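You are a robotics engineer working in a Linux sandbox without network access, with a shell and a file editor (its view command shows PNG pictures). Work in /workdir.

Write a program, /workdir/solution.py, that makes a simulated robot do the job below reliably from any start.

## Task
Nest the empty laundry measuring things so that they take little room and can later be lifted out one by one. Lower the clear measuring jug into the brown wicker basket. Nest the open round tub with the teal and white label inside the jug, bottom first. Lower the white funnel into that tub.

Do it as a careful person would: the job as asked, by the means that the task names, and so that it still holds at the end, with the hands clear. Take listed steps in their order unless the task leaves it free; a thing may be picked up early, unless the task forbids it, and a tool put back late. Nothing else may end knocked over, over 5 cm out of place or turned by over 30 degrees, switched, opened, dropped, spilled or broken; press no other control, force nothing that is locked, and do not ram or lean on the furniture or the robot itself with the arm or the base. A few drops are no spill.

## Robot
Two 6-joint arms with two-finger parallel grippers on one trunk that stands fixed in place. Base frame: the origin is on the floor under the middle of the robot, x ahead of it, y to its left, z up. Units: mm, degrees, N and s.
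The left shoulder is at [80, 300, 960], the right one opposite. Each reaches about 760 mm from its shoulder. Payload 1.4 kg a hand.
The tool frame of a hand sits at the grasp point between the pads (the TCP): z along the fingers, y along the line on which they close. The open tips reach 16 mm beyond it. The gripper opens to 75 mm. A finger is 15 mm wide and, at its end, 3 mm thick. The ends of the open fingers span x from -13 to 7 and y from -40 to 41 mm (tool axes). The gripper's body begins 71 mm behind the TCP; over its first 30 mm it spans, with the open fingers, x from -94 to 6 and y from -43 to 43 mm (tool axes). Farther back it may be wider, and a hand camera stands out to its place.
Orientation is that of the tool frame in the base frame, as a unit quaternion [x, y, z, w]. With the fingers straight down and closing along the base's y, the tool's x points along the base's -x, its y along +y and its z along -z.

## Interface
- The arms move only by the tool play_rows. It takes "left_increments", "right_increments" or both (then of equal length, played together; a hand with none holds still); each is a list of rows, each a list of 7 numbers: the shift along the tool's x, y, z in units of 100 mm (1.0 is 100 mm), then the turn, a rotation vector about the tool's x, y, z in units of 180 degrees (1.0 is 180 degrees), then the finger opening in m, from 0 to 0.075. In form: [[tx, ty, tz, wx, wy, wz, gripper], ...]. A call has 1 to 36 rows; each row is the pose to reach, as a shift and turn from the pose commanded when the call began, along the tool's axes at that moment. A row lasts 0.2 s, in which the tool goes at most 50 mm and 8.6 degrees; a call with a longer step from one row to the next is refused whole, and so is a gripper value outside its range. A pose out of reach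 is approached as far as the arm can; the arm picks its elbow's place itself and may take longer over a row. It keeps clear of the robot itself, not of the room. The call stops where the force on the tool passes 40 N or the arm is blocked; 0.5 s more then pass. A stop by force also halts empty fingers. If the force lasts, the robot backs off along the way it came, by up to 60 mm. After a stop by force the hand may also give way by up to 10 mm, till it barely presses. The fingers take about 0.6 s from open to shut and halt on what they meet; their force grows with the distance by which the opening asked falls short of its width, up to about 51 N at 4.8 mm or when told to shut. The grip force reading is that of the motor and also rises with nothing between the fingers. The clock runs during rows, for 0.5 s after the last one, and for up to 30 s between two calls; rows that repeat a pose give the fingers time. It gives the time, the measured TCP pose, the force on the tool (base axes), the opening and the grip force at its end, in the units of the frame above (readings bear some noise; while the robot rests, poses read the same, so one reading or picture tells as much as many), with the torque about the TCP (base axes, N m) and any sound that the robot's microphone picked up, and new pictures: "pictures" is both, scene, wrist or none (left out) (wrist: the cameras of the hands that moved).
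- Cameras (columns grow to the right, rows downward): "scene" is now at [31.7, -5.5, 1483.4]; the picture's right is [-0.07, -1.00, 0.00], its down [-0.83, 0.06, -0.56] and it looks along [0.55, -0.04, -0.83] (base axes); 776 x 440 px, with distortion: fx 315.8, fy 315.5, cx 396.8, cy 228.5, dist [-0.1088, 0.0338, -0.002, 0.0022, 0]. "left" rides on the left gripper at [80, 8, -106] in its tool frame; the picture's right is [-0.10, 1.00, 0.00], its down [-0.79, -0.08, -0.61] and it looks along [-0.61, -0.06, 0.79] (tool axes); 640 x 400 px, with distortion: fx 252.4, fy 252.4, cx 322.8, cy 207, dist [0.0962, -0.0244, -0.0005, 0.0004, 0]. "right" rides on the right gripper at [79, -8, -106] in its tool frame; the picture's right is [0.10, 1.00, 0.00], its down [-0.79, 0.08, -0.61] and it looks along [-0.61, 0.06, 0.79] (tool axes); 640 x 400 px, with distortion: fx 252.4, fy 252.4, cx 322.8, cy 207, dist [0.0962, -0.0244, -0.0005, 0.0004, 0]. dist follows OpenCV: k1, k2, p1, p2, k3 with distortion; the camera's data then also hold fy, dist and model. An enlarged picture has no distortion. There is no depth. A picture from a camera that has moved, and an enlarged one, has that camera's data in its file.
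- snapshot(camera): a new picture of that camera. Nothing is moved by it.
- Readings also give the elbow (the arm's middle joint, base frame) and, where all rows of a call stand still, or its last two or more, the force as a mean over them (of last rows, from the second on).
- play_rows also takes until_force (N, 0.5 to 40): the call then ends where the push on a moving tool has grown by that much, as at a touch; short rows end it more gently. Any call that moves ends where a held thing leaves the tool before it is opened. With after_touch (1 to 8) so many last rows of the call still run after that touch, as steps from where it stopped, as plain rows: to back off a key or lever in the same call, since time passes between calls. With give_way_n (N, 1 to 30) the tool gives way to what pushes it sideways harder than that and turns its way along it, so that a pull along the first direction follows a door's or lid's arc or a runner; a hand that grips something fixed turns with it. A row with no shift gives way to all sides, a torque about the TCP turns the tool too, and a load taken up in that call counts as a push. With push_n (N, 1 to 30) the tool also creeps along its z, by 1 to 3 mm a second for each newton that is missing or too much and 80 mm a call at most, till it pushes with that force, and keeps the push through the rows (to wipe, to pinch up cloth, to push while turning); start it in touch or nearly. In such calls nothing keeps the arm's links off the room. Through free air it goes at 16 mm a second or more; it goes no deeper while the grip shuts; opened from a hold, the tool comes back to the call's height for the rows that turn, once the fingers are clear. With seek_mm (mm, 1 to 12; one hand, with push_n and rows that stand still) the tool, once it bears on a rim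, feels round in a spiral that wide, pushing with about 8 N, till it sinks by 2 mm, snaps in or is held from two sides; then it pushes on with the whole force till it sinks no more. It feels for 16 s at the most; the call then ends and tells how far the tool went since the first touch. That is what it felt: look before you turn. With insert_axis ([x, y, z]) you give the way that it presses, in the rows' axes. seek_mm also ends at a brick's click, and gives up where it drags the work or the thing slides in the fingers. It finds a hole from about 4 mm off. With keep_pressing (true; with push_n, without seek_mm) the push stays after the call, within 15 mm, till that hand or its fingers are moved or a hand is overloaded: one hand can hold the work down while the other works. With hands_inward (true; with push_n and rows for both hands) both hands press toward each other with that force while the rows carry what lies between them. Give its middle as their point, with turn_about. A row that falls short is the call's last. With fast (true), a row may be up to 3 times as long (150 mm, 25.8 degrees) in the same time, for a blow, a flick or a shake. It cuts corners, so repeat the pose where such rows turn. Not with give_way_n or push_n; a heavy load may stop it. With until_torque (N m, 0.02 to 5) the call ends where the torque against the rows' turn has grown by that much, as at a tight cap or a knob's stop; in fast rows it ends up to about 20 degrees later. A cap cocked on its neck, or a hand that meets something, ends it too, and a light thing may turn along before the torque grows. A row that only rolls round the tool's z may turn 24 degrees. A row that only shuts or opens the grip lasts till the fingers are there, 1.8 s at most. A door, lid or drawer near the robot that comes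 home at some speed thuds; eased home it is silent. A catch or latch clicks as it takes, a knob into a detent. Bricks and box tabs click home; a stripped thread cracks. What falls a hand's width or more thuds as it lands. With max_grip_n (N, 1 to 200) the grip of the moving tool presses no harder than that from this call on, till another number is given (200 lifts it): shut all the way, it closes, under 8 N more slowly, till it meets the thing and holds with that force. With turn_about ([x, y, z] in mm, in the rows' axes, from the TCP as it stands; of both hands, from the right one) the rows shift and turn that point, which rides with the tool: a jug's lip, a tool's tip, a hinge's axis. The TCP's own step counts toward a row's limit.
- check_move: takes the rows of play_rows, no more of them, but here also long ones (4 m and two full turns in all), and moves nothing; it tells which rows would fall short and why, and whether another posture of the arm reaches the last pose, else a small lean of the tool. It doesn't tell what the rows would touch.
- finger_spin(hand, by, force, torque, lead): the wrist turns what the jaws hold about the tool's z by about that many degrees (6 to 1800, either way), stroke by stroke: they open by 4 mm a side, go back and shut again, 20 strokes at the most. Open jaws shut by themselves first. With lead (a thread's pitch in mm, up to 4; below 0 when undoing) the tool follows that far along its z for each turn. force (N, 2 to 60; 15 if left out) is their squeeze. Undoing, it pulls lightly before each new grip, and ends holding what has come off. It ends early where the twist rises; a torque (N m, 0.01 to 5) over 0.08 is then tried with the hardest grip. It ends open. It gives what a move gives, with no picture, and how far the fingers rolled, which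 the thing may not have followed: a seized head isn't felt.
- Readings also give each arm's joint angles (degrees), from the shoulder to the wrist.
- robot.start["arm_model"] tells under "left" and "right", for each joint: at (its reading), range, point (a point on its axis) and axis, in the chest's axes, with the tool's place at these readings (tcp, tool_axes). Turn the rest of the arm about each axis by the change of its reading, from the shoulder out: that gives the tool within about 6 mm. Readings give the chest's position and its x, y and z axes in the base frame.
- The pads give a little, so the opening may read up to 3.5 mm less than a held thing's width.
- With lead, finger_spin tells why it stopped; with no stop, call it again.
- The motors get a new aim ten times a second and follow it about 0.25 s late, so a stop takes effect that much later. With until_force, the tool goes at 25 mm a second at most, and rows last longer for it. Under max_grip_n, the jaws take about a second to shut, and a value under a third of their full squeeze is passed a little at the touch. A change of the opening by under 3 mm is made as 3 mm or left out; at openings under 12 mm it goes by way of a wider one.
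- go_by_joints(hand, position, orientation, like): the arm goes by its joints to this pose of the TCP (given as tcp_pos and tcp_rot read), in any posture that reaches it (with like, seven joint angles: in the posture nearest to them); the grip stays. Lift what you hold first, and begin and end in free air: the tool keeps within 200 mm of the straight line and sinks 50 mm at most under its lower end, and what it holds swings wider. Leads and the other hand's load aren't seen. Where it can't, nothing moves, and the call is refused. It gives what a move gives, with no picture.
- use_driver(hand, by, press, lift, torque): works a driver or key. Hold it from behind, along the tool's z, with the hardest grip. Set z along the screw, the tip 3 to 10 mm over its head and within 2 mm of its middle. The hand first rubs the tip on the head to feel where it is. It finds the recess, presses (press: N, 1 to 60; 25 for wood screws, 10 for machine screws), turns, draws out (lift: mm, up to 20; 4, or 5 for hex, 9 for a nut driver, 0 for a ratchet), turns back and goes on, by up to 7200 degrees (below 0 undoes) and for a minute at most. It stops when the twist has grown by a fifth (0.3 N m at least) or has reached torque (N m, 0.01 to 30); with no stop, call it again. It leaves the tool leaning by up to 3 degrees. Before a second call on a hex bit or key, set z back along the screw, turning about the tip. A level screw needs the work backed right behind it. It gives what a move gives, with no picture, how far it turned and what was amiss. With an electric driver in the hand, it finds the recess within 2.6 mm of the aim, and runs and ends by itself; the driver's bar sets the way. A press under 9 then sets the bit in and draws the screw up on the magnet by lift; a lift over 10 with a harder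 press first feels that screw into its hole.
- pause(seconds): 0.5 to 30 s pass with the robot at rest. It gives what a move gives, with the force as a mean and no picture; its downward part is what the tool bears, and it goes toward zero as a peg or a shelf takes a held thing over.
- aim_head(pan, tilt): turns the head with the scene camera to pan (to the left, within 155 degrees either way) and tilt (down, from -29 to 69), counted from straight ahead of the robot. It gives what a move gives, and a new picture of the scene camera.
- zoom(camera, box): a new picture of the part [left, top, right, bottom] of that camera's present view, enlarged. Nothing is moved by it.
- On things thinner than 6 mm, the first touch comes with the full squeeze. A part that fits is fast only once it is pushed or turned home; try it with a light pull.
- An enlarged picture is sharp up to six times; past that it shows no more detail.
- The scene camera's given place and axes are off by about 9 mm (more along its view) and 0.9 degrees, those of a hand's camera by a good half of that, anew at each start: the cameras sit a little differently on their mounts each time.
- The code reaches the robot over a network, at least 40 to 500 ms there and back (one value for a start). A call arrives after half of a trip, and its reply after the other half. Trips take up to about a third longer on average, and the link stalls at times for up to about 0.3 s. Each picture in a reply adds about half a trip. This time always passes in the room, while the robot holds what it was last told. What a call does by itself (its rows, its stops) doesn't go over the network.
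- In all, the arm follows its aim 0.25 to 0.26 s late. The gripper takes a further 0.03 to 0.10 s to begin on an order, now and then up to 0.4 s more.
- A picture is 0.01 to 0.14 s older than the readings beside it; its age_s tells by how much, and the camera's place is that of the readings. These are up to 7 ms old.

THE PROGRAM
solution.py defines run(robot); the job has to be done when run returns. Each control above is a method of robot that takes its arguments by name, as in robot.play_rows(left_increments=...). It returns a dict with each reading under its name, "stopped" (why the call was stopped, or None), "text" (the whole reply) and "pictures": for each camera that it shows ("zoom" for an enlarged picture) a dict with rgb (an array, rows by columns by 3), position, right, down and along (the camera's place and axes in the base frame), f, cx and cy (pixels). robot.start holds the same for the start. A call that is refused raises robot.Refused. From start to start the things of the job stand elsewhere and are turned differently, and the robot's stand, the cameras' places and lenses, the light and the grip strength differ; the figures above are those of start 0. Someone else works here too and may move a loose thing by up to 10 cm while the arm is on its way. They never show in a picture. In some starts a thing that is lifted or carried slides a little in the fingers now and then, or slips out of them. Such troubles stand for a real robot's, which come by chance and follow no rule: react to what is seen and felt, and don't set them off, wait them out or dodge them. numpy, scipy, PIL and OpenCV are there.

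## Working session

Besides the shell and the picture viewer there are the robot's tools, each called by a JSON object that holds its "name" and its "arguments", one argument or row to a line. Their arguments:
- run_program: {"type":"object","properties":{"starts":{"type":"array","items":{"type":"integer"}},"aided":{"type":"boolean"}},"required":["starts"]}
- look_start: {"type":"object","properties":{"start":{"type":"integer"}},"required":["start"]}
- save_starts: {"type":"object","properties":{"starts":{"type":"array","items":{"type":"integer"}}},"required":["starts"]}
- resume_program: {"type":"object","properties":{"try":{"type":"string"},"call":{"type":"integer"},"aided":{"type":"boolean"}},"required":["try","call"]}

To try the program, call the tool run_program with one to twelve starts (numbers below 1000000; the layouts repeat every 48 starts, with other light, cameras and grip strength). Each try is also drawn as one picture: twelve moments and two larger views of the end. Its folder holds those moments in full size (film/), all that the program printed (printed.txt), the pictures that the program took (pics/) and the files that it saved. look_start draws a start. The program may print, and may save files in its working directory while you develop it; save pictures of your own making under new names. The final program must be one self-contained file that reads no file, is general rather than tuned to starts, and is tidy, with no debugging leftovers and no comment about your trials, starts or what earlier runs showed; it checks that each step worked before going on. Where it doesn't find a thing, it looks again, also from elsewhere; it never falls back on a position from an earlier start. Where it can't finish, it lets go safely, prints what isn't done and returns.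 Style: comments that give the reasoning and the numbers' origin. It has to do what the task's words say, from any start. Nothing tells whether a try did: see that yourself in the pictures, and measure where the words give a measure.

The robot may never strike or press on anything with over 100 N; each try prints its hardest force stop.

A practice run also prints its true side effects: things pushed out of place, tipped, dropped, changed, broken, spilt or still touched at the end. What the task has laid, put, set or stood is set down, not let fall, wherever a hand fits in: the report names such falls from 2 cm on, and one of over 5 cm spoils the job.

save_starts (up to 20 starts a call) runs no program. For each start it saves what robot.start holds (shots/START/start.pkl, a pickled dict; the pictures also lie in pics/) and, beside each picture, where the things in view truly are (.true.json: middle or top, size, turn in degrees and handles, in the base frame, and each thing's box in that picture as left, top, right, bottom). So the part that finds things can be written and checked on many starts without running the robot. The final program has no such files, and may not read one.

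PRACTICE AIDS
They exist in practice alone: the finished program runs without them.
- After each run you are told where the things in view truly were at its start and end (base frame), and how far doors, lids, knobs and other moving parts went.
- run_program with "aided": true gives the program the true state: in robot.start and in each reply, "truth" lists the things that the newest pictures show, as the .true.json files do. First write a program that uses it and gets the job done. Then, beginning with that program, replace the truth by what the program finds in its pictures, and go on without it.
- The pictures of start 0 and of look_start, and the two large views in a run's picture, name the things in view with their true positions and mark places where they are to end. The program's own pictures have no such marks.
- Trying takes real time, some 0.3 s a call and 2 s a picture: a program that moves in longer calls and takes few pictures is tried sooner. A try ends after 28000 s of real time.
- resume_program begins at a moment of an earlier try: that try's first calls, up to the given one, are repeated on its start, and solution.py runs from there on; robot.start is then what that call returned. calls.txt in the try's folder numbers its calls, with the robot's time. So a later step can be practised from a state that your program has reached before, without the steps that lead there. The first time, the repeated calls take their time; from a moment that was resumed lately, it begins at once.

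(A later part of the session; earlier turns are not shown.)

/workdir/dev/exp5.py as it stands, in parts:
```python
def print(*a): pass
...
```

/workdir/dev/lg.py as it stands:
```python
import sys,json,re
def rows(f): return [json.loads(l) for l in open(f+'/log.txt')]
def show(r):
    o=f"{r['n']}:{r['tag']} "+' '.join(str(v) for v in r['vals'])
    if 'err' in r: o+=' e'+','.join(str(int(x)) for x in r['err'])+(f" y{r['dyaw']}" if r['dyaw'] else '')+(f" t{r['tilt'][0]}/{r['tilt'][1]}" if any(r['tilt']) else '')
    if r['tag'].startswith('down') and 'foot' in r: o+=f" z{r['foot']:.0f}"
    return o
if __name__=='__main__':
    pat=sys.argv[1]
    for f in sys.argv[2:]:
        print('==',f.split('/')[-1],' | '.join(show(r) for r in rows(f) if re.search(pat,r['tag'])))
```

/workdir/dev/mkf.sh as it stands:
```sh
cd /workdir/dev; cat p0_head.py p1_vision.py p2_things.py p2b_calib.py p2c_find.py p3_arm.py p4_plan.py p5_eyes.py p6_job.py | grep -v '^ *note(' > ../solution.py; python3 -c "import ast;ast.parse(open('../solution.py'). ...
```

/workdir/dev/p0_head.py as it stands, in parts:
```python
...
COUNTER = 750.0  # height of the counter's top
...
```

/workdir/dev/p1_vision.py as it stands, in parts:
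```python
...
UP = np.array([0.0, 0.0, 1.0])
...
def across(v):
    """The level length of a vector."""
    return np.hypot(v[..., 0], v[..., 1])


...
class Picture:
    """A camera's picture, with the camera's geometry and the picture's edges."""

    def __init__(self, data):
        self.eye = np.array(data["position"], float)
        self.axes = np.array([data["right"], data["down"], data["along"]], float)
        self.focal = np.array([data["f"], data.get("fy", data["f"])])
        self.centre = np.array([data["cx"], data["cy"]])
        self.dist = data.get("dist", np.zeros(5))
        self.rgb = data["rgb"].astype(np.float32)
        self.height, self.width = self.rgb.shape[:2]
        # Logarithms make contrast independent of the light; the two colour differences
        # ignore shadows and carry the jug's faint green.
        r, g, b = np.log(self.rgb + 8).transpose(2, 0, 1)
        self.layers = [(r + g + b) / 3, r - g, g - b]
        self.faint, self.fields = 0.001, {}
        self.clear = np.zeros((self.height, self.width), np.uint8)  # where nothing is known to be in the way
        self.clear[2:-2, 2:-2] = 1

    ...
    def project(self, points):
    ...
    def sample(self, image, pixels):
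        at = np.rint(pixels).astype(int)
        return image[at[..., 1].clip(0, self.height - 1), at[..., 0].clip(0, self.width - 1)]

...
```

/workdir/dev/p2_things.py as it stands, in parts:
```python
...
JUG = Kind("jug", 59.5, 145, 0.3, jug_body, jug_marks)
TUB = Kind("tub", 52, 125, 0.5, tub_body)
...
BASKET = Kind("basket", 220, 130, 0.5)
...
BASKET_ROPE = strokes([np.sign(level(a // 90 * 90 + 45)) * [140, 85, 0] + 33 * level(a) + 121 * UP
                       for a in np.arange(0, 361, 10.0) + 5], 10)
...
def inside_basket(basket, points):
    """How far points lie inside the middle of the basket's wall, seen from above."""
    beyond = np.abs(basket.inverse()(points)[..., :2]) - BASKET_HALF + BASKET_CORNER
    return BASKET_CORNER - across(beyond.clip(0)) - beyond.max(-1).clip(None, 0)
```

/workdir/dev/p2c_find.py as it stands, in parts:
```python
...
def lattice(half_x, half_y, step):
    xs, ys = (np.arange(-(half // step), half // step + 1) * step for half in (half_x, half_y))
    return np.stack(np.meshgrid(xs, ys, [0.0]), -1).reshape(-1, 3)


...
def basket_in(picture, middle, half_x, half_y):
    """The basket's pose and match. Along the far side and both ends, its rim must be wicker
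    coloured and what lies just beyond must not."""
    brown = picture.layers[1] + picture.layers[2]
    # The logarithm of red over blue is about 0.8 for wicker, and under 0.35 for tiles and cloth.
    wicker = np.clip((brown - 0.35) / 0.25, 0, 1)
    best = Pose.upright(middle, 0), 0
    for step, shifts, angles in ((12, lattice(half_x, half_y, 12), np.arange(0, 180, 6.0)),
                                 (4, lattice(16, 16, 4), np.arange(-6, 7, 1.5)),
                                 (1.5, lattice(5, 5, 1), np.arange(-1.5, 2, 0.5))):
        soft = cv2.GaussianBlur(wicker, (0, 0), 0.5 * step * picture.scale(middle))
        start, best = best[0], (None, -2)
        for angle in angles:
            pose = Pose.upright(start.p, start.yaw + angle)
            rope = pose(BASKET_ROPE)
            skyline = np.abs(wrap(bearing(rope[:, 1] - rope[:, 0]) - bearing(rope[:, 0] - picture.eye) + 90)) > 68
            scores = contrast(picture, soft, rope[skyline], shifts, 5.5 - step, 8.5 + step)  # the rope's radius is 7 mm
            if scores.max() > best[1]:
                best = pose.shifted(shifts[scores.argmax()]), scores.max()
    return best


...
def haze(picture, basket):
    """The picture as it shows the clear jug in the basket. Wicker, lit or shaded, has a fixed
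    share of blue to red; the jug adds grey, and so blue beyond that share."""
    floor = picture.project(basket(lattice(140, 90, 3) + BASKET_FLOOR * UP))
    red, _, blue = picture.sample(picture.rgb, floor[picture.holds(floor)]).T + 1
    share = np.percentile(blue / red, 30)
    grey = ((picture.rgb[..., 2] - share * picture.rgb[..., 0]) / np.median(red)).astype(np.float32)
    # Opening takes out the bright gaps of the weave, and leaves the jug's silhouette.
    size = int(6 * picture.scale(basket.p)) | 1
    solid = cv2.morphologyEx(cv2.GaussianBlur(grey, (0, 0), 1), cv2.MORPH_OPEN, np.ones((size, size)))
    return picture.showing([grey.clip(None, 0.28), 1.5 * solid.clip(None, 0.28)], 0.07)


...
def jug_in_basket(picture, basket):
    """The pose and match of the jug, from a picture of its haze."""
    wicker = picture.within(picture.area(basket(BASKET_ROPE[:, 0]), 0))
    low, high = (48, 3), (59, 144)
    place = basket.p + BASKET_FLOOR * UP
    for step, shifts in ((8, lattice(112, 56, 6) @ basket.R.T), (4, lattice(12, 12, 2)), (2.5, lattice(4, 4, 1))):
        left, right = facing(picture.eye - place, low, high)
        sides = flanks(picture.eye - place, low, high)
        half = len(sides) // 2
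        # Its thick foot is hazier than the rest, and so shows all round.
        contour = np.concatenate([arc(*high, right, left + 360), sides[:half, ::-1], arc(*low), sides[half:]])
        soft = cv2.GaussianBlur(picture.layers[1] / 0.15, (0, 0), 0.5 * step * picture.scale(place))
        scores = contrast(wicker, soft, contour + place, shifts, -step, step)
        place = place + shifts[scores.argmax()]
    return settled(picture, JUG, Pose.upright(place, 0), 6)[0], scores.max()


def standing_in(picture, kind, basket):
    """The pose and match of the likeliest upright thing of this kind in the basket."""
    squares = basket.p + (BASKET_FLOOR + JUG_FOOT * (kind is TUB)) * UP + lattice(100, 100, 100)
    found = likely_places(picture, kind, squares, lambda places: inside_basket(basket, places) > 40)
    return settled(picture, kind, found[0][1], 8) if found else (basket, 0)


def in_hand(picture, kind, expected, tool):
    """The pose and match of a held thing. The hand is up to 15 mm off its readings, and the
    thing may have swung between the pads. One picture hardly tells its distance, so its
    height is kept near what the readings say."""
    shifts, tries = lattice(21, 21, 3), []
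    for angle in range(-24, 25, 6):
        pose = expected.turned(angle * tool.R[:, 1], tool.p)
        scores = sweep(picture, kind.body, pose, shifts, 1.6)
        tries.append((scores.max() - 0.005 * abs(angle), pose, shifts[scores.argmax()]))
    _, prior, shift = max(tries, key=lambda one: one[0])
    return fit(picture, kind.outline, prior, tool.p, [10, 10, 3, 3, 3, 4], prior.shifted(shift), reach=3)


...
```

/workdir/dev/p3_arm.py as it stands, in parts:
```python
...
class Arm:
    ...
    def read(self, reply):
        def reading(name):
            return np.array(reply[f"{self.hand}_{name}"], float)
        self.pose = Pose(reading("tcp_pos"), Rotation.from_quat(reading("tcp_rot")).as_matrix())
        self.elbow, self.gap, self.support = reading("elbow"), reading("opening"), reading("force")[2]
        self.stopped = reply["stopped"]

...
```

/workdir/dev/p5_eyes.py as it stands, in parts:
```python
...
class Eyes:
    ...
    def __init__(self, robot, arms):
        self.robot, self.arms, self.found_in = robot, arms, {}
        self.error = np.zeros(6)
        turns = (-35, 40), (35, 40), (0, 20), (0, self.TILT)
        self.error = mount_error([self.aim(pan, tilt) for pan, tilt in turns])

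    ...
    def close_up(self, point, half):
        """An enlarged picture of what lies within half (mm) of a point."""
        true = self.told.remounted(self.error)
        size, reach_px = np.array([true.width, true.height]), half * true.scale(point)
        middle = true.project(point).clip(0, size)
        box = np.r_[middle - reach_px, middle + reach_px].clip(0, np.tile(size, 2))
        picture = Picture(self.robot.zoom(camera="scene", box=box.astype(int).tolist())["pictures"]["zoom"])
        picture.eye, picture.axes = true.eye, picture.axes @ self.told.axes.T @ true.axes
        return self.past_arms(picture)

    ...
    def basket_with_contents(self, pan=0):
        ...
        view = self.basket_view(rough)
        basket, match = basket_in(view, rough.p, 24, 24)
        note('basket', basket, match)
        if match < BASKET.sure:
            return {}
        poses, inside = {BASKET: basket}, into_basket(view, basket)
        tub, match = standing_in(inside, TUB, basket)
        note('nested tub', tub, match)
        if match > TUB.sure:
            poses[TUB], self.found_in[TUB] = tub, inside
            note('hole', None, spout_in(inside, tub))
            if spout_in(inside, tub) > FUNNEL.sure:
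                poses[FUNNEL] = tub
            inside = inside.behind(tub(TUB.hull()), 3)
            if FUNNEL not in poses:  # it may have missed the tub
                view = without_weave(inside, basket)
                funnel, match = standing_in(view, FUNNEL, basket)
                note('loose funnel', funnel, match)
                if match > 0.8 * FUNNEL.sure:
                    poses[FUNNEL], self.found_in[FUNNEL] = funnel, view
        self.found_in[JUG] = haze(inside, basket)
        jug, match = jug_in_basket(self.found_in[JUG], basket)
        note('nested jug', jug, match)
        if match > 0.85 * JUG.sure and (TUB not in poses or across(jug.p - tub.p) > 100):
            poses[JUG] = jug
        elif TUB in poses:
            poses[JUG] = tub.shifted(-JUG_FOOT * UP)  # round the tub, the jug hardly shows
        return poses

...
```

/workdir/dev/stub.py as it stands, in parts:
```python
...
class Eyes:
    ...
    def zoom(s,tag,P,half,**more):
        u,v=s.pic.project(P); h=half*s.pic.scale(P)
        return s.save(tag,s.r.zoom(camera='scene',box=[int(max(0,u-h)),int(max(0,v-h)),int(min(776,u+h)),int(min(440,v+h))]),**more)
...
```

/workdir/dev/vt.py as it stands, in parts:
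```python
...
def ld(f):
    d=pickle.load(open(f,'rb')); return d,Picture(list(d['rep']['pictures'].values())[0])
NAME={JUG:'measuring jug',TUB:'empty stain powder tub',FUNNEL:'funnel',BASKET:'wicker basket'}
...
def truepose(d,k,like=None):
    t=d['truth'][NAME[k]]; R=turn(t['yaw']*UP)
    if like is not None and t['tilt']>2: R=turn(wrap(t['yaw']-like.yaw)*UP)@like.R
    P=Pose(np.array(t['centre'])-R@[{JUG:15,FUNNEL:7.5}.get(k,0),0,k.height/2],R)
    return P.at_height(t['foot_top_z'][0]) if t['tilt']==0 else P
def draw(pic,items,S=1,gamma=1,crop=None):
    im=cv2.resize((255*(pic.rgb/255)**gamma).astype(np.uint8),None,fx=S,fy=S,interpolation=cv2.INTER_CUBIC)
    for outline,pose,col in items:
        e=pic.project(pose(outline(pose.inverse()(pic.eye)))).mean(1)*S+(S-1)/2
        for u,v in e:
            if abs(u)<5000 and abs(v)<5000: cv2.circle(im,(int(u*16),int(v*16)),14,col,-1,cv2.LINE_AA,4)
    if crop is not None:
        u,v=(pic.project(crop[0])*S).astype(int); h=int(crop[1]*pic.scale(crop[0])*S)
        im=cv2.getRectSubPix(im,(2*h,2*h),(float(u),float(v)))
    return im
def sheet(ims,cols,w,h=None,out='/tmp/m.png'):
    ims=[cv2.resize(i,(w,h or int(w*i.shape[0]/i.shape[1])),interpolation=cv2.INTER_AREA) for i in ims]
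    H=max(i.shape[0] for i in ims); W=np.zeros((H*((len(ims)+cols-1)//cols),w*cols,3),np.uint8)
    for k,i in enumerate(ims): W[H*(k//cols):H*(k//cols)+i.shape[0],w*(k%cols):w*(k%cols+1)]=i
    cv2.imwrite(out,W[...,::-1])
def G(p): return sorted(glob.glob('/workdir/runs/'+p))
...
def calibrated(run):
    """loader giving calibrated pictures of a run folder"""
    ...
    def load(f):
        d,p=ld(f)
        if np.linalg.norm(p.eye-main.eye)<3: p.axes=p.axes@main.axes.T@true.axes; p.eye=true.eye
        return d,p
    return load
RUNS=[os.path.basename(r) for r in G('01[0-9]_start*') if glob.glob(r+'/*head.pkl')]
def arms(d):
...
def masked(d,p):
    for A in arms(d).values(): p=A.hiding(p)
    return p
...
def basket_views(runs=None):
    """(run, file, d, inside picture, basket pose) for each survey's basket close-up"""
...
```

{"name": "run_program", "arguments": {
  "starts": [101,102,107,119,99,114,106,77],
  "aided": true
}}

```text
start 101: the program ran to its end; ended at 238 s after 173 calls; force stops 0; side effects: none; picture: runs/019_start101/film.png
truly, at the start (base frame, mm): measuring jug middle [453.0, -284.0, 822.0], turned -90.0 degrees; wicker basket middle [500.0, 0.0, 815.0], turned -90.0 degrees; empty stain powder tub middle [526.0, 416.0, 813.0], turned -85.0 degrees; funnel middle [430.0, -568.0, 792.0], turned -150.0 degrees; top left built-in cupboard drawer middle [559.0, 313.0, 556.0], slid to 0.0 (shut 0.0, open 353.0)
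truly, at the end (base frame, mm): measuring jug middle [496.0, 5.0, 830.0], turned -117.0 degrees; wicker basket middle [500.0, 0.0, 815.0], turned -90.0 degrees; empty stain powder tub middle [503.0, 17.0, 825.0], turned -128.0 degrees; funnel middle [514.0, 13.0, 820.0], turned -38.0 degrees
truly, parts that move: top left built-in cupboard drawer slides from 0 (shut) to 353 (open) mm: 0 at the start, 0 to 0 on the way, 0 at the end; work light rocker turns from -7 (shut) to 7 (open) degrees: 7 at the start, 7 to 7 on the way, 7 at the end; lower floor light rocker turns from -7 (shut) to 7 (open) degrees: 7 at the start, 7 to 7 on the way, 7 at the end; top right built-in cupboard drawer slides from 0 (shut) to 353 (open) mm: 0 at the start, 0 to 0 on the way, 0 at the end

start 102: the program ran to its end; ended at 264 s after 178 calls; force stops 0; side effects: none; picture: runs/019_start102/film.png
truly, at the start (base frame, mm): measuring jug middle [437.0, -197.0, 822.0], turned -74.0 degrees; wicker basket middle [450.0, 100.0, 815.0], turned -90.0 degrees; empty stain powder tub middle [474.0, 394.0, 813.0], turned -109.0 degrees; funnel middle [491.0, -407.0, 792.0], turned -105.0 degrees; top left built-in cupboard drawer middle [509.0, 413.0, 556.0], slid to 0.0 (shut 0.0, open 353.0)
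truly, at the end (base frame, mm): measuring jug middle [437.0, 61.0, 830.0], turned -126.0 degrees; wicker basket middle [450.0, 100.0, 815.0], turned -90.0 degrees; empty stain powder tub middle [446.0, 72.0, 825.0], turned -153.0 degrees; funnel middle [459.0, 71.0, 821.0], turned -6.0 degrees
truly, parts that move: top left built-in cupboard drawer slides from 0 (shut) to 353 (open) mm: 0 at the start, 0 to 0 on the way, 0 at the end; work light rocker turns from -7 (shut) to 7 (open) degrees: 7 at the start, 7 to 7 on the way, 7 at the end

start 107: the program ran to its end; ended at 245 s after 187 calls; force stops 0; side effects: none; picture: runs/019_start107/film.png
truly, at the start (base frame, mm): measuring jug middle [433.0, -188.0, 822.0], turned 63.0 degrees; wicker basket middle [500.0, 150.0, 815.0], turned -90.0 degrees; empty stain powder tub middle [414.0, 546.0, 813.0], turned 139.0 degrees; funnel middle [550.0, -391.0, 792.0], turned 72.0 degrees; top left built-in cupboard drawer middle [559.0, 463.0, 556.0], slid to 0.0 (shut 0.0, open 353.0)
truly, at the end (base frame, mm): measuring jug middle [493.0, 93.0, 830.0], turned 68.0 degrees; wicker basket middle [500.0, 150.0, 815.0], turned -90.0 degrees; empty stain powder tub middle [489.0, 79.0, 825.0], turned 88.0 degrees; funnel middle [481.0, 90.0, 820.0], turned 154.0 degrees
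truly, parts that move: top left built-in cupboard drawer slides from 0 (shut) to 353 (open) mm: 0 at the start, 0 to 0 on the way, 0 at the end; work light rocker turns from -7 (shut) to 7 (open) degrees: 7 at the start, 7 to 7 on the way, 7 at the end; top right built-in cupboard drawer slides from 0 (shut) to 353 (open) mm: 0 at the start, 0 to 0 on the way, 0 at the end
Looking again: the tub is no longer where it was seen.

start 119: the program ran to its end; ended at 204 s after 169 calls; force stops 0; side effects: none; picture: runs/019_start119/film.png
truly, at the start (base frame, mm): measuring jug middle [484.0, -279.0, 822.0], turned 28.0 degrees; wicker basket middle [500.0, 50.0, 815.0], turned -90.0 degrees; empty stain powder tub middle [506.0, 316.0, 813.0], turned 54.0 degrees; funnel middle [576.0, -480.0, 792.0], turned 95.0 degrees; top left built-in cupboard drawer middle [559.0, 363.0, 556.0], slid to 0.0 (shut 0.0, open 353.0)
truly, at the end (base frame, mm): measuring jug middle [504.0, -22.0, 830.0], turned 41.0 degrees; wicker basket middle [500.0, 50.0, 815.0], turned -90.0 degrees; empty stain powder tub middle [494.0, -31.0, 825.0], turned 27.0 degrees; funnel middle [500.0, -19.0, 821.0], turned 90.0 degrees
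truly, parts that move: top left built-in cupboard drawer slides from 0 (shut) to 353 (open) mm: 0 at the start, 0 to 0 on the way, 0 at the end; work light rocker turns from -7 (shut) to 7 (open) degrees: 7 at the start, 7 to 7 on the way, 7 at the end; top right built-in cupboard drawer slides from 0 (shut) to 353 (open) mm: 0 at the start, 0 to 0 on the way, 0 at the end

start 99: the program ran to its end; ended at 260 s after 178 calls; force stops 0; side effects: none; picture: runs/019_start99/film.png
truly, at the start (base frame, mm): measuring jug middle [597.0, -131.0, 822.0], turned 92.0 degrees; wicker basket middle [550.0, 200.0, 815.0], turned -90.0 degrees; empty stain powder tub middle [454.0, 466.0, 813.0], turned -92.0 degrees; funnel middle [488.0, -382.0, 792.0], turned 29.0 degrees
truly, at the end (base frame, mm): measuring jug middle [540.0, 114.0, 830.0], turned 96.0 degrees; wicker basket middle [550.0, 200.0, 815.0], turned -90.0 degrees; empty stain powder tub middle [542.0, 100.0, 825.0], turned -124.0 degrees; funnel middle [538.0, 108.0, 847.0], turned 140.0 degrees
truly, parts that move: work light rocker turns from -7 (shut) to 7 (open) degrees: 7 at the start, 7 to 7 on the way, 7 at the end; top left built-in cupboard drawer slides from 0 (shut) to 353 (open) mm: 0 at the start, 0 to 0 on the way, 0 at the end; top right built-in cupboard drawer slides from 0 (shut) to 353 (open) mm: 0 at the start, 0 to 0 on the way, 0 at the end

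start 114: the program ran to its end; ended at 212 s after 174 calls; force stops 0; side effects: none; picture: runs/019_start114/film.png
truly, at the start (base frame, mm): measuring jug middle [590.0, -187.0, 822.0], turned -17.0 degrees; wicker basket middle [635.0, 130.0, 815.0], turned -93.0 degrees; empty stain powder tub middle [577.0, 437.0, 813.0], turned 173.0 degrees; funnel middle [569.0, -471.0, 792.0], turned -54.0 degrees
truly, at the end (base frame, mm): measuring jug middle [619.0, 61.0, 830.0], turned -14.0 degrees; wicker basket middle [635.0, 130.0, 815.0], turned -93.0 degrees; empty stain powder tub middle [605.0, 65.0, 825.0], turned 142.0 degrees; funnel middle [606.0, 53.0, 820.0], turned -83.0 degrees
truly, parts that move: work light rocker turns from -7 (shut) to 7 (open) degrees: 7 at the start, 7 to 7 on the way, 7 at the end; lower floor light rocker turns from -7 (shut) to 7 (open) degrees: 7 at the start, 7 to 7 on the way, 7 at the end; top left built-in cupboard drawer slides from 0 (shut) to 353 (open) mm: 0 at the start, 0 to 0 on the way, 0 at the end; top right built-in cupboard drawer slides from 0 (shut) to 353 (open) mm: 0 at the start, 0 to 0 on the way, 0 at the end

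start 106: the program ran to its end; ended at 30 s after 16 calls; force stops 0; side effects: none; picture: runs/019_start106/film.png
truly, at the start (base frame, mm): measuring jug middle [508.0, -282.0, 822.0], turned 165.0 degrees; wicker basket middle [500.0, 50.0, 815.0], turned -90.0 degrees; empty stain powder tub middle [476.0, 365.0, 813.0], turned -118.0 degrees; funnel middle [551.0, -526.0, 792.0], turned 143.0 degrees; top left built-in cupboard drawer middle [559.0, 363.0, 556.0], slid to 0.0 (shut 0.0, open 353.0)
truly, at the end (base frame, mm): measuring jug middle [508.0, -282.0, 822.0], turned 165.0 degrees; wicker basket middle [500.0, 50.0, 815.0], turned -90.0 degrees; empty stain powder tub middle [476.0, 365.0, 813.0], turned -118.0 degrees; funnel middle [551.0, -526.0, 792.0], turned 143.0 degrees
truly, parts that move: top left built-in cupboard drawer slides from 0 (shut) to 353 (open) mm: 0 at the start, 0 to 0 on the way, 0 at the end; work light rocker turns from -7 (shut) to 7 (open) degrees: 7 at the start, 7 to 7 on the way, 7 at the end
Giving up: the basket can't be found.
Not done: the jug is not seen in the basket.
Not done: the tub is not seen in the jug.
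Not done: the funnel is not seen in the tub.

start 77: the program ran to its end; ended at 262 s after 173 calls; force stops 0; side effects: none; picture: runs/019_start77/film.png
truly, at the start (base frame, mm): measuring jug middle [496.0, -238.0, 822.0], turned 175.0 degrees; wicker basket middle [486.0, 77.0, 815.0], turned -96.0 degrees; empty stain powder tub middle [425.0, 430.0, 813.0], turned -42.0 degrees; funnel middle [540.0, -458.0, 792.0], turned -164.0 degrees; top left built-in cupboard drawer middle [559.0, 413.0, 556.0], slid to 0.0 (shut 0.0, open 353.0)
truly, at the end (base frame, mm): measuring jug middle [462.0, 40.0, 830.0], turned -130.0 degrees; wicker basket middle [486.0, 77.0, 815.0], turned -96.0 degrees; empty stain powder tub middle [471.0, 53.0, 825.0], turned -88.0 degrees; funnel middle [482.0, 44.0, 821.0], turned -57.0 degrees
truly, parts that move: top left built-in cupboard drawer slides from 0 (shut) to 353 (open) mm: 0 at the start, 0 to 0 on the way, 0 at the end; work light rocker turns from -7 (shut) to 7 (open) degrees: 7 at the start, 7 to 7 on the way, 7 at the end; top right built-in cupboard drawer slides from 0 (shut) to 353 (open) mm: 0 at the start, 0 to 0 on the way, 0 at the end
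```

```bash
cd /workdir/dev; python3 an.py ../runs/019_*; python3 lg.py 'basket' ../runs/019_start106; python3 lg.py 'funnel|hole|plan|grip' ../runs/019_start99; python3 - <<'E'
from vt import *
fs=G('019_start106/*.pkl'); ims=[]
for f in (fs[3],fs[5]):
    d,p=ld(f); ims.append(draw(p,[]))
d,p=ld(G('019_start99/*.pkl')[-2]); ims.append(draw(p,[]))
d,p=ld(G('019_start99/*.pkl')[-1]); ims.append(draw(p,[]))
sheet(ims,2,700)
E
```

```text
019_start106 12:SETBACK the basket can't be found
019_start107 22:SETBACK the tub is no longer where it was seen
along here n7 0.18..0.52; along there n7 0.69..0.85; basket true n33 0.34..0.99; counter funnel true n22 0.76..0.86; counter jug true n7 0.56..0.76; counter tub true n15 0.71..0.9; down funnel fall n7 8..46; down funnel short n7 -9.69..8.68; down jug fall n7 -8..0; down jug short n7 0.6..7.1; down tub fall n7 12..21; down tub short n7 -1.51..5.54; gap cup n14 3.6..8.1; gap funnel n7 14.3..16; held funnel n8 0.44..0.78; held funnel err n8 1.4..8.7; held tub n7 0.78..0.9; held tub err n7 2.2..4.5; hole False n7 0.21..0.39; hole True n7 0.68..0.88; loose funnel false n7 0.08..0.27; nested jug false n10 0.13..0.32; nested jug true n19 0.34..0.63; nested tub false n15 0.11..0.44; nested tub true n14 0.75..0.86; over funnel err n7 3..8.6; over jug err n7 3..15; over tub err n7 2.2..3; unmoved basket true n7 0.87..1; unmoved funnel true n7 0.9..0.97; unmoved jug true n14 0.8..1.02; unmoved tub moved n1 -0.07..-0.07; unmoved tub true n14 0.92..1.04
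== 019_start106 6:basket 0.37 e-5,-1,0 | 8:basket 0.34 e-4,0,0 | 10:basket 0.37 e-4,0,0 | 12:basket 0.38 e-5,-1,0
== 019_start99 10:counter funnel 0.81 0.64 e-1,-1,1 y-1 | 11:plan right 60.08 9.2 43.76 -80.9 3.06 | 12:grip -1.6 8.1 | 21:counter funnel 0.8 0.66 e-1,-1,1 y-1 | 21:plan left 37.18 24.79 8.69 | 22:grip -0.9 4.6 | 29:hole 0.32 | 29:loose funnel 0.08 e71,552,8 y3 | 32:counter funnel 0.81 0.66 e-1,-1,1 y-1 | 32:plan right 62.0 2.38 37.38 2.24 35.47 | 33:unmoved funnel 0.97 e-1,-1,1 y-1 | 33:grip -0.3 15.4 | 34:expected funnel 0.0 e5,8,3 y-3 t22/20 | 34:held funnel 0.51 e-5,4,4 y-2 t27/20 | 36:over funnel 0.0 e-7,5,6 y-2 t22/15 | 37:down funnel 8.68 37.38 2.24 35.47 e-5,4,4 y-3 t22/15 z806 | 39:hole 0.7
```

View /tmp/m.png

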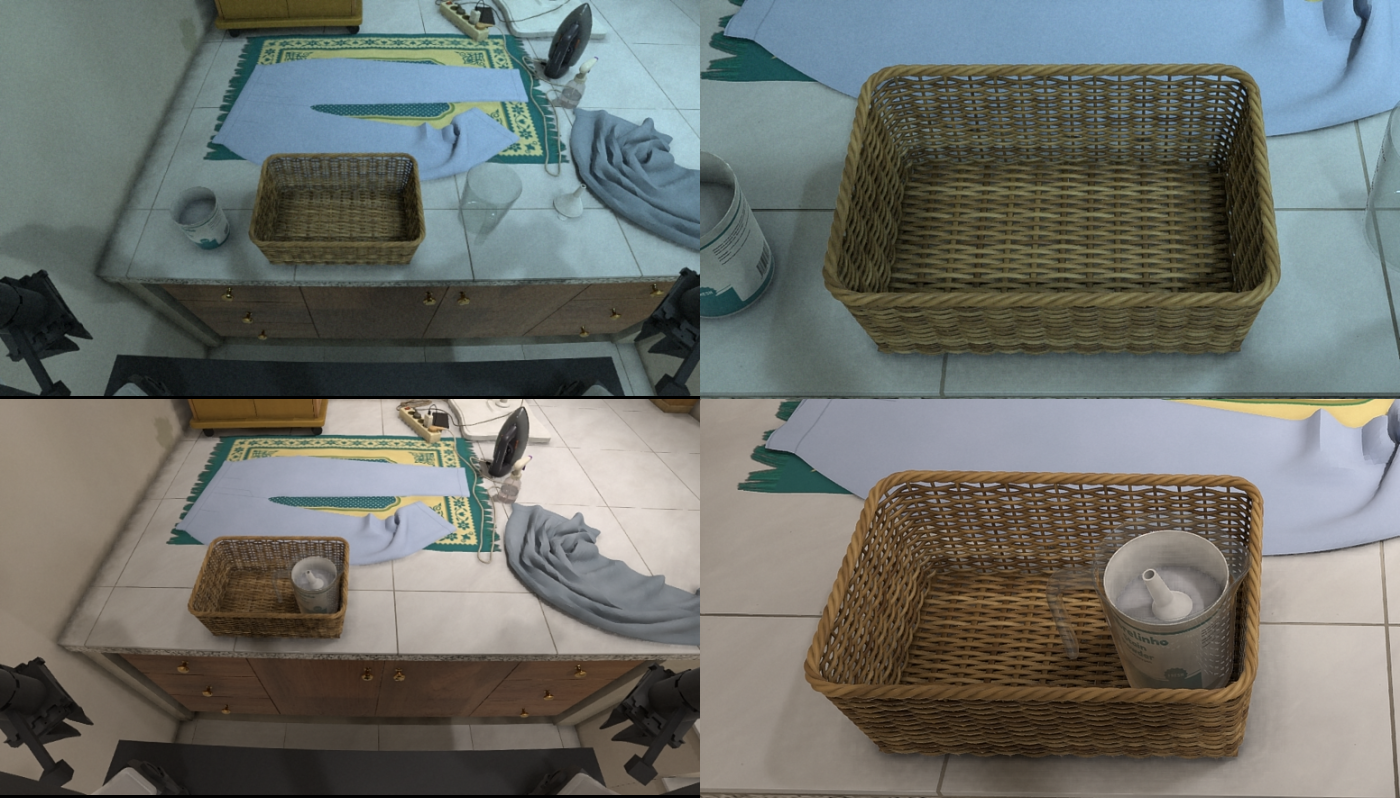

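```bash
cd /workdir/dev; python3 - <<'E'
from vt import *
import json
from lg import rows
o=[]
for r in RUNS:
    fs=G(r+'/*head.pkl'); d,p=ld(fs[-1])
    if NAME[BASKET] not in d['truth']: continue
    B=truepose(d,BASKET); brown=p.layers[1]+p.layers[2]
    rope=p.project(B(BASKET_ROPE[:,0])); cnt=p.project(np.array([500,0,750])+lattice(100,600,10))
    w=np.median(p.sample(brown,rope)); c=np.median(p.sample(brown,cnt)); a=np.median(brown)
    o.append((w,c,a,np.median(p.sample(p.rgb,cnt))))
o=np.array(o); print(len(o),'wicker',o[:,0].min().round(2),o[:,0].max().round(2),'w-counter',np.percentile(o[:,0]-o[:,1],[0,50,100]).round(2),'w-all',np.percentile(o[:,0]-o[:,2],[0,50,100]).round(2),'counter',np.percentile(o[:,1],[0,50,100]).round(2),'bright',np.percentile(o[:,3],[0,50,100]))
for r in RUNS:
    if r<'015': continue
    R=rows('../runs/'+r); s=''
    for x in R:
        if x['tag']=='expected funnel': s+=f" [exp {x['tilt'][0]} e{np.linalg.norm(x['err'][:2]):.0f} y{x['dyaw']}"
        if x['tag']=='held funnel': s+=f" seen {x['tilt'][0]} true {x['tilt'][1]} m{x['vals'][0]} e{np.linalg.norm(x['err'][:2]):.0f}]"
        if x['tag']=='down funnel': s+=f" down {x['tilt'][1]} end {R[-1]['truth']['funnel'][2]:.0f}/{R[-1]['truth']['funnel'][4]}"
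        if x['tag'] in('nested jug','nested tub') and 'err' in x and np.linalg.norm(x['err'])>30 and x['vals'][0]>(.2 if 'jug' in x['tag'] else .38): s+=f" !!{x['n']}{x['tag']} {x['vals'][0]} {x['err']}"
    if s: print(r[-8:],s)
E
```

```text
45 wicker 0.12 0.78 w-counter [0.01 0.44 0.53] w-all [-0.01  0.44  0.52] counter [-0.13  0.16  0.48] bright [ 65. 112. 146.]
_start54  !!29nested jug 0.38 [22.0, -46.0, -1.0] [exp 22 e9 y2 seen 16 true 22 m0.64 e16] !!36nested jug 0.43 [48.0, -57.0, -1.0] !!42nested jug 0.39 [49.0, -58.0, -1.0] !!48nested jug 0.47 [45.0, -76.0, -1.0]
_start55  !!17nested tub 0.4 [-54.0, -382.0, 11.0] !!29nested jug 0.38 [28.0, -41.0, -1.0] [exp 22 e1 y2 seen 18 true 22 m0.56 e16] !!36nested jug 0.27 [35.0, -59.0, -1.0] !!42nested jug 0.28 [43.0, -62.0, -0.0] !!48nested jug 0.29 [34.0, -65.0, -0.0]
_start57  [exp 23 e2 y-1 seen 18 true 24 m0.57 e7] [exp 23 e10 y3 seen 32 true 27 m0.61 e7] down 19 end 821/21
_start59  !!17nested tub 0.44 [74.0, -464.0, 11.0] !!24nested tub 0.45 [87.0, -462.0, 11.0] [exp 23 e4 y0 seen 25 true 23 m0.61 e5] down 20 end 820/20
_start60  !!17nested tub 0.41 [-95.0, -558.0, 11.0] [exp 22 e1 y-1 seen 22 true 22 m0.78 e3] down 22 end 820/18
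_start61  [exp 22 e4 y2 seen 27 true 24 m0.54 e5] down 19 end 821/21
_start62  !!37nested jug 0.64 [-34.0, -21.0, 5.0] !!44nested jug 0.65 [-33.0, -22.0, 5.0] !!51nested jug 0.55 [-33.0, -21.0, 5.0]
_start64  !!29nested jug 0.36 [11.0, -39.0, -0.0] [exp 22 e0 y-1 seen 17 true 22 m0.58 e16] !!36nested jug 0.32 [21.0, -65.0, -1.0] !!42nested jug 0.34 [-5.0, -56.0, -1.0] !!48nested jug 0.36 [19.0, -65.0, -1.0]
_start65  [exp 22 e2 y-2 seen 23 true 23 m0.53 e12] down 26 end 821/20
_start67  [exp 22 e1 y1 seen 21 true 21 m0.66 e3] down 22 end 821/21
_start54  [exp 22 e7 y1 seen 21 true 20 m0.69 e2] down 21 end 820/19 !!53nested jug 0.39 [33.0, 14.0, -1.0]
_start55  !!29nested jug 0.42 [27.0, -39.0, -1.0] [exp 22 e2 y1 seen 21 true 21 m0.68 e4] down 21 end 821/19 !!39nested jug 0.34 [27.0, -40.0, -1.0]
_start62  [exp 22 e7 y2 seen 23 true 23 m0.71 e4] down 21 end 820/18
_start64  [exp 22 e2 y-1 seen 22 true 22 m0.66 e1] down 23 end 821/18 !!39nested jug 0.38 [15.0, -41.0, -0.0]
_start70  !!29nested jug 0.25 [16.0, -44.0, -0.0] [exp 22 e7 y1 seen 23 true 22 m0.71 e1] down 21 end 821/19 !!51nested jug 0.26 [5.0, -50.0, -0.0]
_start71  [exp 24 e7 y1 seen 24 true 24 m0.66 e2] down 23 end 821/21
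_start72  [exp 22 e4 y3 seen 23 true 23 m0.7 e1] down 24 end 821/19
_start74  [exp 22 e2 y-4 seen 25 true 21 m0.51 e5] down 19 end 821/21
start101  !!17nested tub 0.44 [-29.0, -397.0, 11.0] [exp 23 e9 y1 seen 22 true 21 m0.53 e1] down 21 end 820/18
start102  !!29nested jug 0.32 [34.0, -32.0, -0.0] [exp 23 e12 y2 seen 22 true 22 m0.78 e4] [exp 23 e7 y2 seen 23 true 23 m0.77 e6] down 23 end 821/20
start107  [exp 22 e4 y-2 seen 23 true 23 m0.55 e1] down 22 end 820/19
start114  [exp 22 e12 y1 seen 20 true 18 m0.44 e1] down 20 end 820/17
start119  [exp 22 e3 y1 seen 22 true 21 m0.54 e2] down 22 end 821/21
_start77  !!29nested jug 0.23 [29.0, -45.0, -0.0] [exp 24 e4 y0 seen 22 true 22 m0.64 e4] down 24 end 821/21 !!39nested jug 0.22 [23.0, -52.0, -1.0]
_start99  !!17nested tub 0.39 [71.0, -371.0, 11.0] [exp 22 e9 y-3 seen 27 true 20 m0.51 e6] down 15 end 847/15
```

```bash
cd /workdir/dev; python3 - <<'E'
from vt import *
o=[]
for r in RUNS:
    fs=G(r+'/*head.pkl'); d,p=calibrated(r)(fs[-1])
    if NAME[BASKET] not in d['truth']: continue
    B=truepose(d,BASKET); brown=p.layers[1]+p.layers[2]
    rope=p.project(B(BASKET_ROPE[:,0])); cnt=p.project(np.array([500,0,750])+lattice(100,600,10))
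    v=p.sample(brown,rope); w=np.median(v); c=np.median(p.sample(brown,cnt)); a=np.median(brown)
    o.append((round(float(w-a),2),round(float(np.percentile(v,20)-a),2),round(float(a),2),round(float(c-a),2),r[-9:]))
o.sort(); print(o[:8],o[-3:]); print(sorted(x[2] for x in o))
E
```

```text
[(0.48, 0.36, 0.23, 0.12, '_start114'), (0.48, 0.37, 0.14, -0.01, '6_start74'), (0.48, 0.4, 0.12, -0.0, '0_start28'), (0.48, 0.41, 0.24, 0.11, '3_start66'), (0.49, 0.39, 0.29, -0.01, '5_start61'), (0.49, 0.4, 0.3, -0.02, '1_start49'), (0.49, 0.43, 0.12, -0.0, '5_start57'), (0.49, 0.45, 0.24, 0.0, '10_start0')] [(0.54, 0.47, 0.16, -0.0, '6_start71'), (0.54, 0.48, 0.19, -0.0, '3_start73'), (0.55, 0.43, 0.13, -0.0, '_start102')]
[-0.12, 0.03, 0.06, 0.09, 0.1, 0.12, 0.12, 0.12, 0.12, 0.12, 0.12, 0.13, 0.13, 0.13, 0.13, 0.13, 0.14, 0.14, 0.14, 0.15, 0.15, 0.16, 0.16, 0.16, 0.17, 0.19, 0.19, 0.19, 0.19, 0.19, 0.19, 0.2, 0.2, 0.2, 0.2, 0.21, 0.23, 0.23, 0.24, 0.24, 0.26, 0.26, 0.29, 0.29, 0.3]
```

```bash
cd /workdir/dev; python3 - <<'E'
s=open('p1_vision.py').read()
s=s.replace('''    def __init__(self, data):
        self.eye''','''    def __init__(self, data, white=None):
        self.eye''')
s=s.replace('''        self.rgb = data["rgb"].astype(np.float32)
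''','''        # The room is mostly pale tiles and walls, so the median of a wide picture tells the
        # camera's colour cast and brightness. A close-up is given that of its wide picture.
        self.white = np.median(data["rgb"], axis=(0, 1)) + 1 if white is None else white
        self.rgb = (data["rgb"] * (110 / self.white)).astype(np.float32)
''')
open('p1_vision.py','w').write(s)
s=open('p5_eyes.py').read()
s=s.replace('''        picture = Picture(self.robot.zoom(camera="scene", box=box.astype(int).tolist())["pictures"]["zoom"])
''','''        reply = self.robot.zoom(camera="scene", box=box.astype(int).tolist())
        picture = Picture(reply["pictures"]["zoom"], self.told.white)
''')
open('p5_eyes.py','w').write(s)
s=open('p2c_find.py').read()
s=s.replace('''    # The logarithm of red over blue is about 0.8 for wicker, and under 0.35 for tiles and cloth.
    wicker = np.clip((brown - 0.35) / 0.25, 0, 1)''','''    # The logarithm of red over blue is about 0.5 for wicker, and under 0.15 for tiles and cloth.
    wicker = np.clip((brown - 0.16) / 0.24, 0, 1)''')
s=s.replace("[grey.clip(None, 0.28), 1.5 * solid.clip(None, 0.28)], 0.07)","[grey.clip(None, 0.33), 1.5 * solid.clip(None, 0.33)], 0.08)")
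s=s.replace("picture.layers[1] / 0.15","picture.layers[1] / 0.175")
open('p2c_find.py','w').write(s)
s=open('vt.py').read()
s=s.replace('''    d=pickle.load(open(f,'rb')); return d,Picture(list(d['rep']['pictures'].values())[0])''','''    d=pickle.load(open(f,'rb')); k,v=list(d['rep']['pictures'].items())[0]; w=None
    if k=='zoom':
        r=os.path.dirname(f)
        if r not in WH:
            h=sorted(glob.glob(r+'/*head.pkl')); WH[r]=ld(h[-1])[1].white if h else None
        w=WH[r]
    return d,Picture(v,w)
WH={}''')
s=s.replace("(255*(pic.rgb/255)**gamma)","(255*(pic.rgb.clip(0,255)/255)**gamma)").replace("G('01[0-9]_start*')","G('0[1-9][0-9]_start*')")
open('vt.py','w').write(s)
E
cat > t21.py <<'E'
from vt import *
from multiprocessing import Pool
import collections
def one(r):
    R=[]; L=calibrated(r); d,p=L(G(r+'/*head.pkl')[-1])
    if NAME[BASKET] in d['truth']:
        b,m=basket_in(masked(d,p) if 'arms' in d else p,np.array([550,0,COUNTER]),180,500); R+=[('rough',m,r),('rough err',across(b.p-truepose(d,BASKET).p),r)]
    if r<'011': return R
    for r,f,d,v,B in basket_views([r]):
        if d['truth'][NAME[BASKET]]['tilt']>1: continue
        tag=r[-8:]+f.split('/')[-1][:3]
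        full=masked(d,L(f)[1]); b,m=basket_in(full,B.p,24,24); R+=[('basket',m,tag),('basket err',across(b.p-B.p),tag)]
        J,T=truepose(d,JUG),truepose(d,TUB); jin,tin=(inside_basket(B,x.p)>0 and x.p[2]<780 for x in (J,T))
        t,m=standing_in(v,TUB,B); R.append((f'tub {tin} jug {jin}',m,tag))
        mouth=v.project(t(TUB.height*UP+lattice(28,28,4))); R.append((f'mouth brown {tin}',np.median(v.sample(v.layers[1]+v.layers[2],mouth)),tag))
        if not tin:
            j,m=jug_in_basket(haze(v,B),B); R.append((f'jug {jin}',m,tag))
            if jin: R.append(('jug err',across(j.p-J.p),tag))
    return R
if __name__=='__main__':
    D=collections.defaultdict(list)
    with Pool(2) as P:
        for R in P.map(one,RUNS):
            for k,v,t in R: D[k].append((round(float(v),2),t))
    for k,v in sorted(D.items()): v.sort(); print(k,len(v),v[:2],v[len(v)//2][0],v[-2:])
E
export OMP_NUM_THREADS=1; time python3 t21.py
```

```text
basket 155 [(0.98, '_start65006'), (0.98, '_start65014')] 0.99 [(1.0, '_start55017'), (1.0, '_start62025')]
basket err 155 [(0.0, '_start49007'), (0.0, '_start49012')] 1.0 [(3.16, '_start71039'), (3.61, '_start62025')]
jug False 48 [(0.11, '_start48006'), (0.11, '_start71006')] 0.16 [(0.21, '_start64006'), (0.22, '_start64006')]
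jug True 46 [(0.39, '_start50017'), (0.39, '_start50027')] 0.54 [(0.63, 'start114017'), (0.7, '_start66016')]
jug err 46 [(0.78, '_start50027'), (0.83, 'start101017')] 1.96 [(5.74, 'start119017'), (9.38, '_start58014')]
mouth brown False 94 [(0.18, 'start114017'), (0.2, '_start65025')] 0.35 [(0.52, '_start71006'), (0.53, '_start50007')]
mouth brown True 61 [(-0.1, '_start50041'), (-0.1, '_start54029')] -0.08 [(-0.06, '_start99039'), (-0.05, '_start61039')]
rough 45 [(0.4, '015_start62'), (0.84, '016_start74')] 0.96 [(0.99, '015_start59'), (0.99, '019_start102')]
rough err 45 [(0.0, '010_start26'), (0.0, '013_start58')] 2.0 [(3.16, '019_start101'), (38.08, '015_start62')]
tub False jug False 48 [(0.05, '_start64006'), (0.09, '_start51007')] 0.17 [(0.24, 'start107006'), (0.27, '_start77006')]
tub False jug True 46 [(0.21, 'start114017'), (0.23, '_start77017')] 0.33 [(0.44, '_start59024'), (0.46, '_start59017')]
tub True jug True 61 [(0.71, '_start54043'), (0.72, '_start48041')] 0.82 [(0.9, '_start59036'), (0.9, '_start59046')]
real	1m37.960s
user	3m5.391s
sys	0m2.282s
```

```bash
cd /workdir/dev; ls ../runs/015_start62/*head*; python3 lg.py '^basket' ../runs/015_start62; python3 - <<'E'
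s=open('p5_eyes.py').read()
s=s.replace("if match > TUB.sure:\n","if match > TUB.sure and is_white_inside(inside, tub):\n")
s=s.replace("match > 0.85 * JUG.sure and","match > JUG.sure and")
open('p5_eyes.py','w').write(s)
s=open('p2c_find.py').read()
s=s.replace('''def in_hand(''','''def is_white_inside(picture, tub):
    """The jug has nearly the tub's outline, but the wicker's brown shows through it."""
    mouth = picture.project(tub(lattice(28, 28, 4) + TUB.height * UP))
    return np.median(picture.sample(picture.brown, mouth)) < 0.08


def in_hand(''')
s=s.replace('''    brown = picture.layers[1] + picture.layers[2]
    # The logarithm of red over blue is about 0.5 for wicker, and under 0.15 for tiles and cloth.
    wicker = np.clip((brown - 0.16) / 0.24, 0, 1)''','''    wicker = np.clip((picture.brown - 0.16) / 0.24, 0, 1)''')
open('p2c_find.py','w').write(s)
s=open('p1_vision.py').read()
s=s.replace('''        self.faint, self.fields = 0.001, {}
''','''        self.brown = r - b  # about 0.5 for wicker, and under 0.15 for tiles, cloth and plastic
        self.faint, self.fields = 0.001, {}
''')
open('p1_vision.py','w').write(s)
E
cat t13.py
```

```text
../runs/015_start62/001_head.pkl
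../runs/015_start62/002_head.pkl
../runs/015_start62/003_head.pkl
../runs/015_start62/004_head.pkl
../runs/015_start62/005_aim_head.pkl
../runs/015_start62/013_aim_head.pkl
../runs/015_start62/024_aim_head.pkl
../runs/015_start62/036_aim_head.pkl
../runs/015_start62/043_aim_head.pkl
../runs/015_start62/050_aim_head.pkl
../runs/015_start62/057_aim_head.pkl
== 015_start62 6:basket 0.98 e-2,-2,0 | 14:basket 0.98 e-2,-2,0 | 25:basket 0.98 e-2,-2,0 | 37:basket 0.92 e2,0,-1 t0/6 | 44:basket 0.89 e3,0,-1 t0/6 | 51:basket 0.95 e1,2,-1 t0/6
import vt
from vt import *
from lg import rows
def plain(p,pt,size=6):
    size=int(size*p.scale(pt))|1
    b=cv2.morphologyEx(cv2.GaussianBlur(p.rgb[...,2],(0,0),0.7),cv2.MORPH_OPEN,np.ones((size,size)))
    return p.showing([np.log(b+60)],0.02)
def ih(picture,kind,expected,tool,sz,st,yaw=0):
    shifts = lattice(21, 21, 3); tries = []
    for angle in range(-18, 19, 6):
        pose = expected.turned(angle * tool.R[:, 1], tool.p)
        scores = sweep(picture, kind.body, pose, shifts, 1.6)
        tries.append((scores.max() - 0.006 * abs(angle), pose, shifts[scores.argmax()]))
    _, prior, shift = max(tries, key=lambda one: one[0])
    return fit(picture, kind.outline if yaw else kind.body, prior, tool.p, [10, 10, sz, st, st, yaw], prior.shifted(shift),reach=3)
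if __name__=='__main__':
 for K in (FUNNEL,TUB):
  S=[]
  for r in [r for r in ARUNS if r>'015']:
    for e in [x for x in rows('../runs/'+r) if x['tag']=='expected '+K.name][:1]:
        d,p=calibrated(r)(G(r+f"/{e['n']:03d}_*.pkl")[0]); p=masked(d,p); E=Pose(e['p'],e['R']); tool=arms(d)['right' if K is FUNNEL else 'left'].pose; t=d['truth'][NAME[K]]
        o=f"{r[-2:]} {np.array(e['err'],int)} t{t['tilt']}"; row=[e['err']+[E.tilt-t['tilt']]]
        for pic,sz,st,y in ((p,2,3,0),(p,4,3,4),(plain(p,E.p),2,3,0),(plain(p,E.p),4,3,4)):
            Q,m=ih(pic,K,E,tool,sz,st,y); er=Q([7.5*(K is FUNNEL),0,K.height/2])-t['centre']; row.append([*er,Q.tilt-t['tilt']])
            o+=f" |{er.round().astype(int)} t{Q.tilt:.0f} {m:.2f}"
        S.append(row)
        if K is FUNNEL: print(o)
  print(np.sqrt((np.array(S)**2).mean(0)).round(1).tolist())
```

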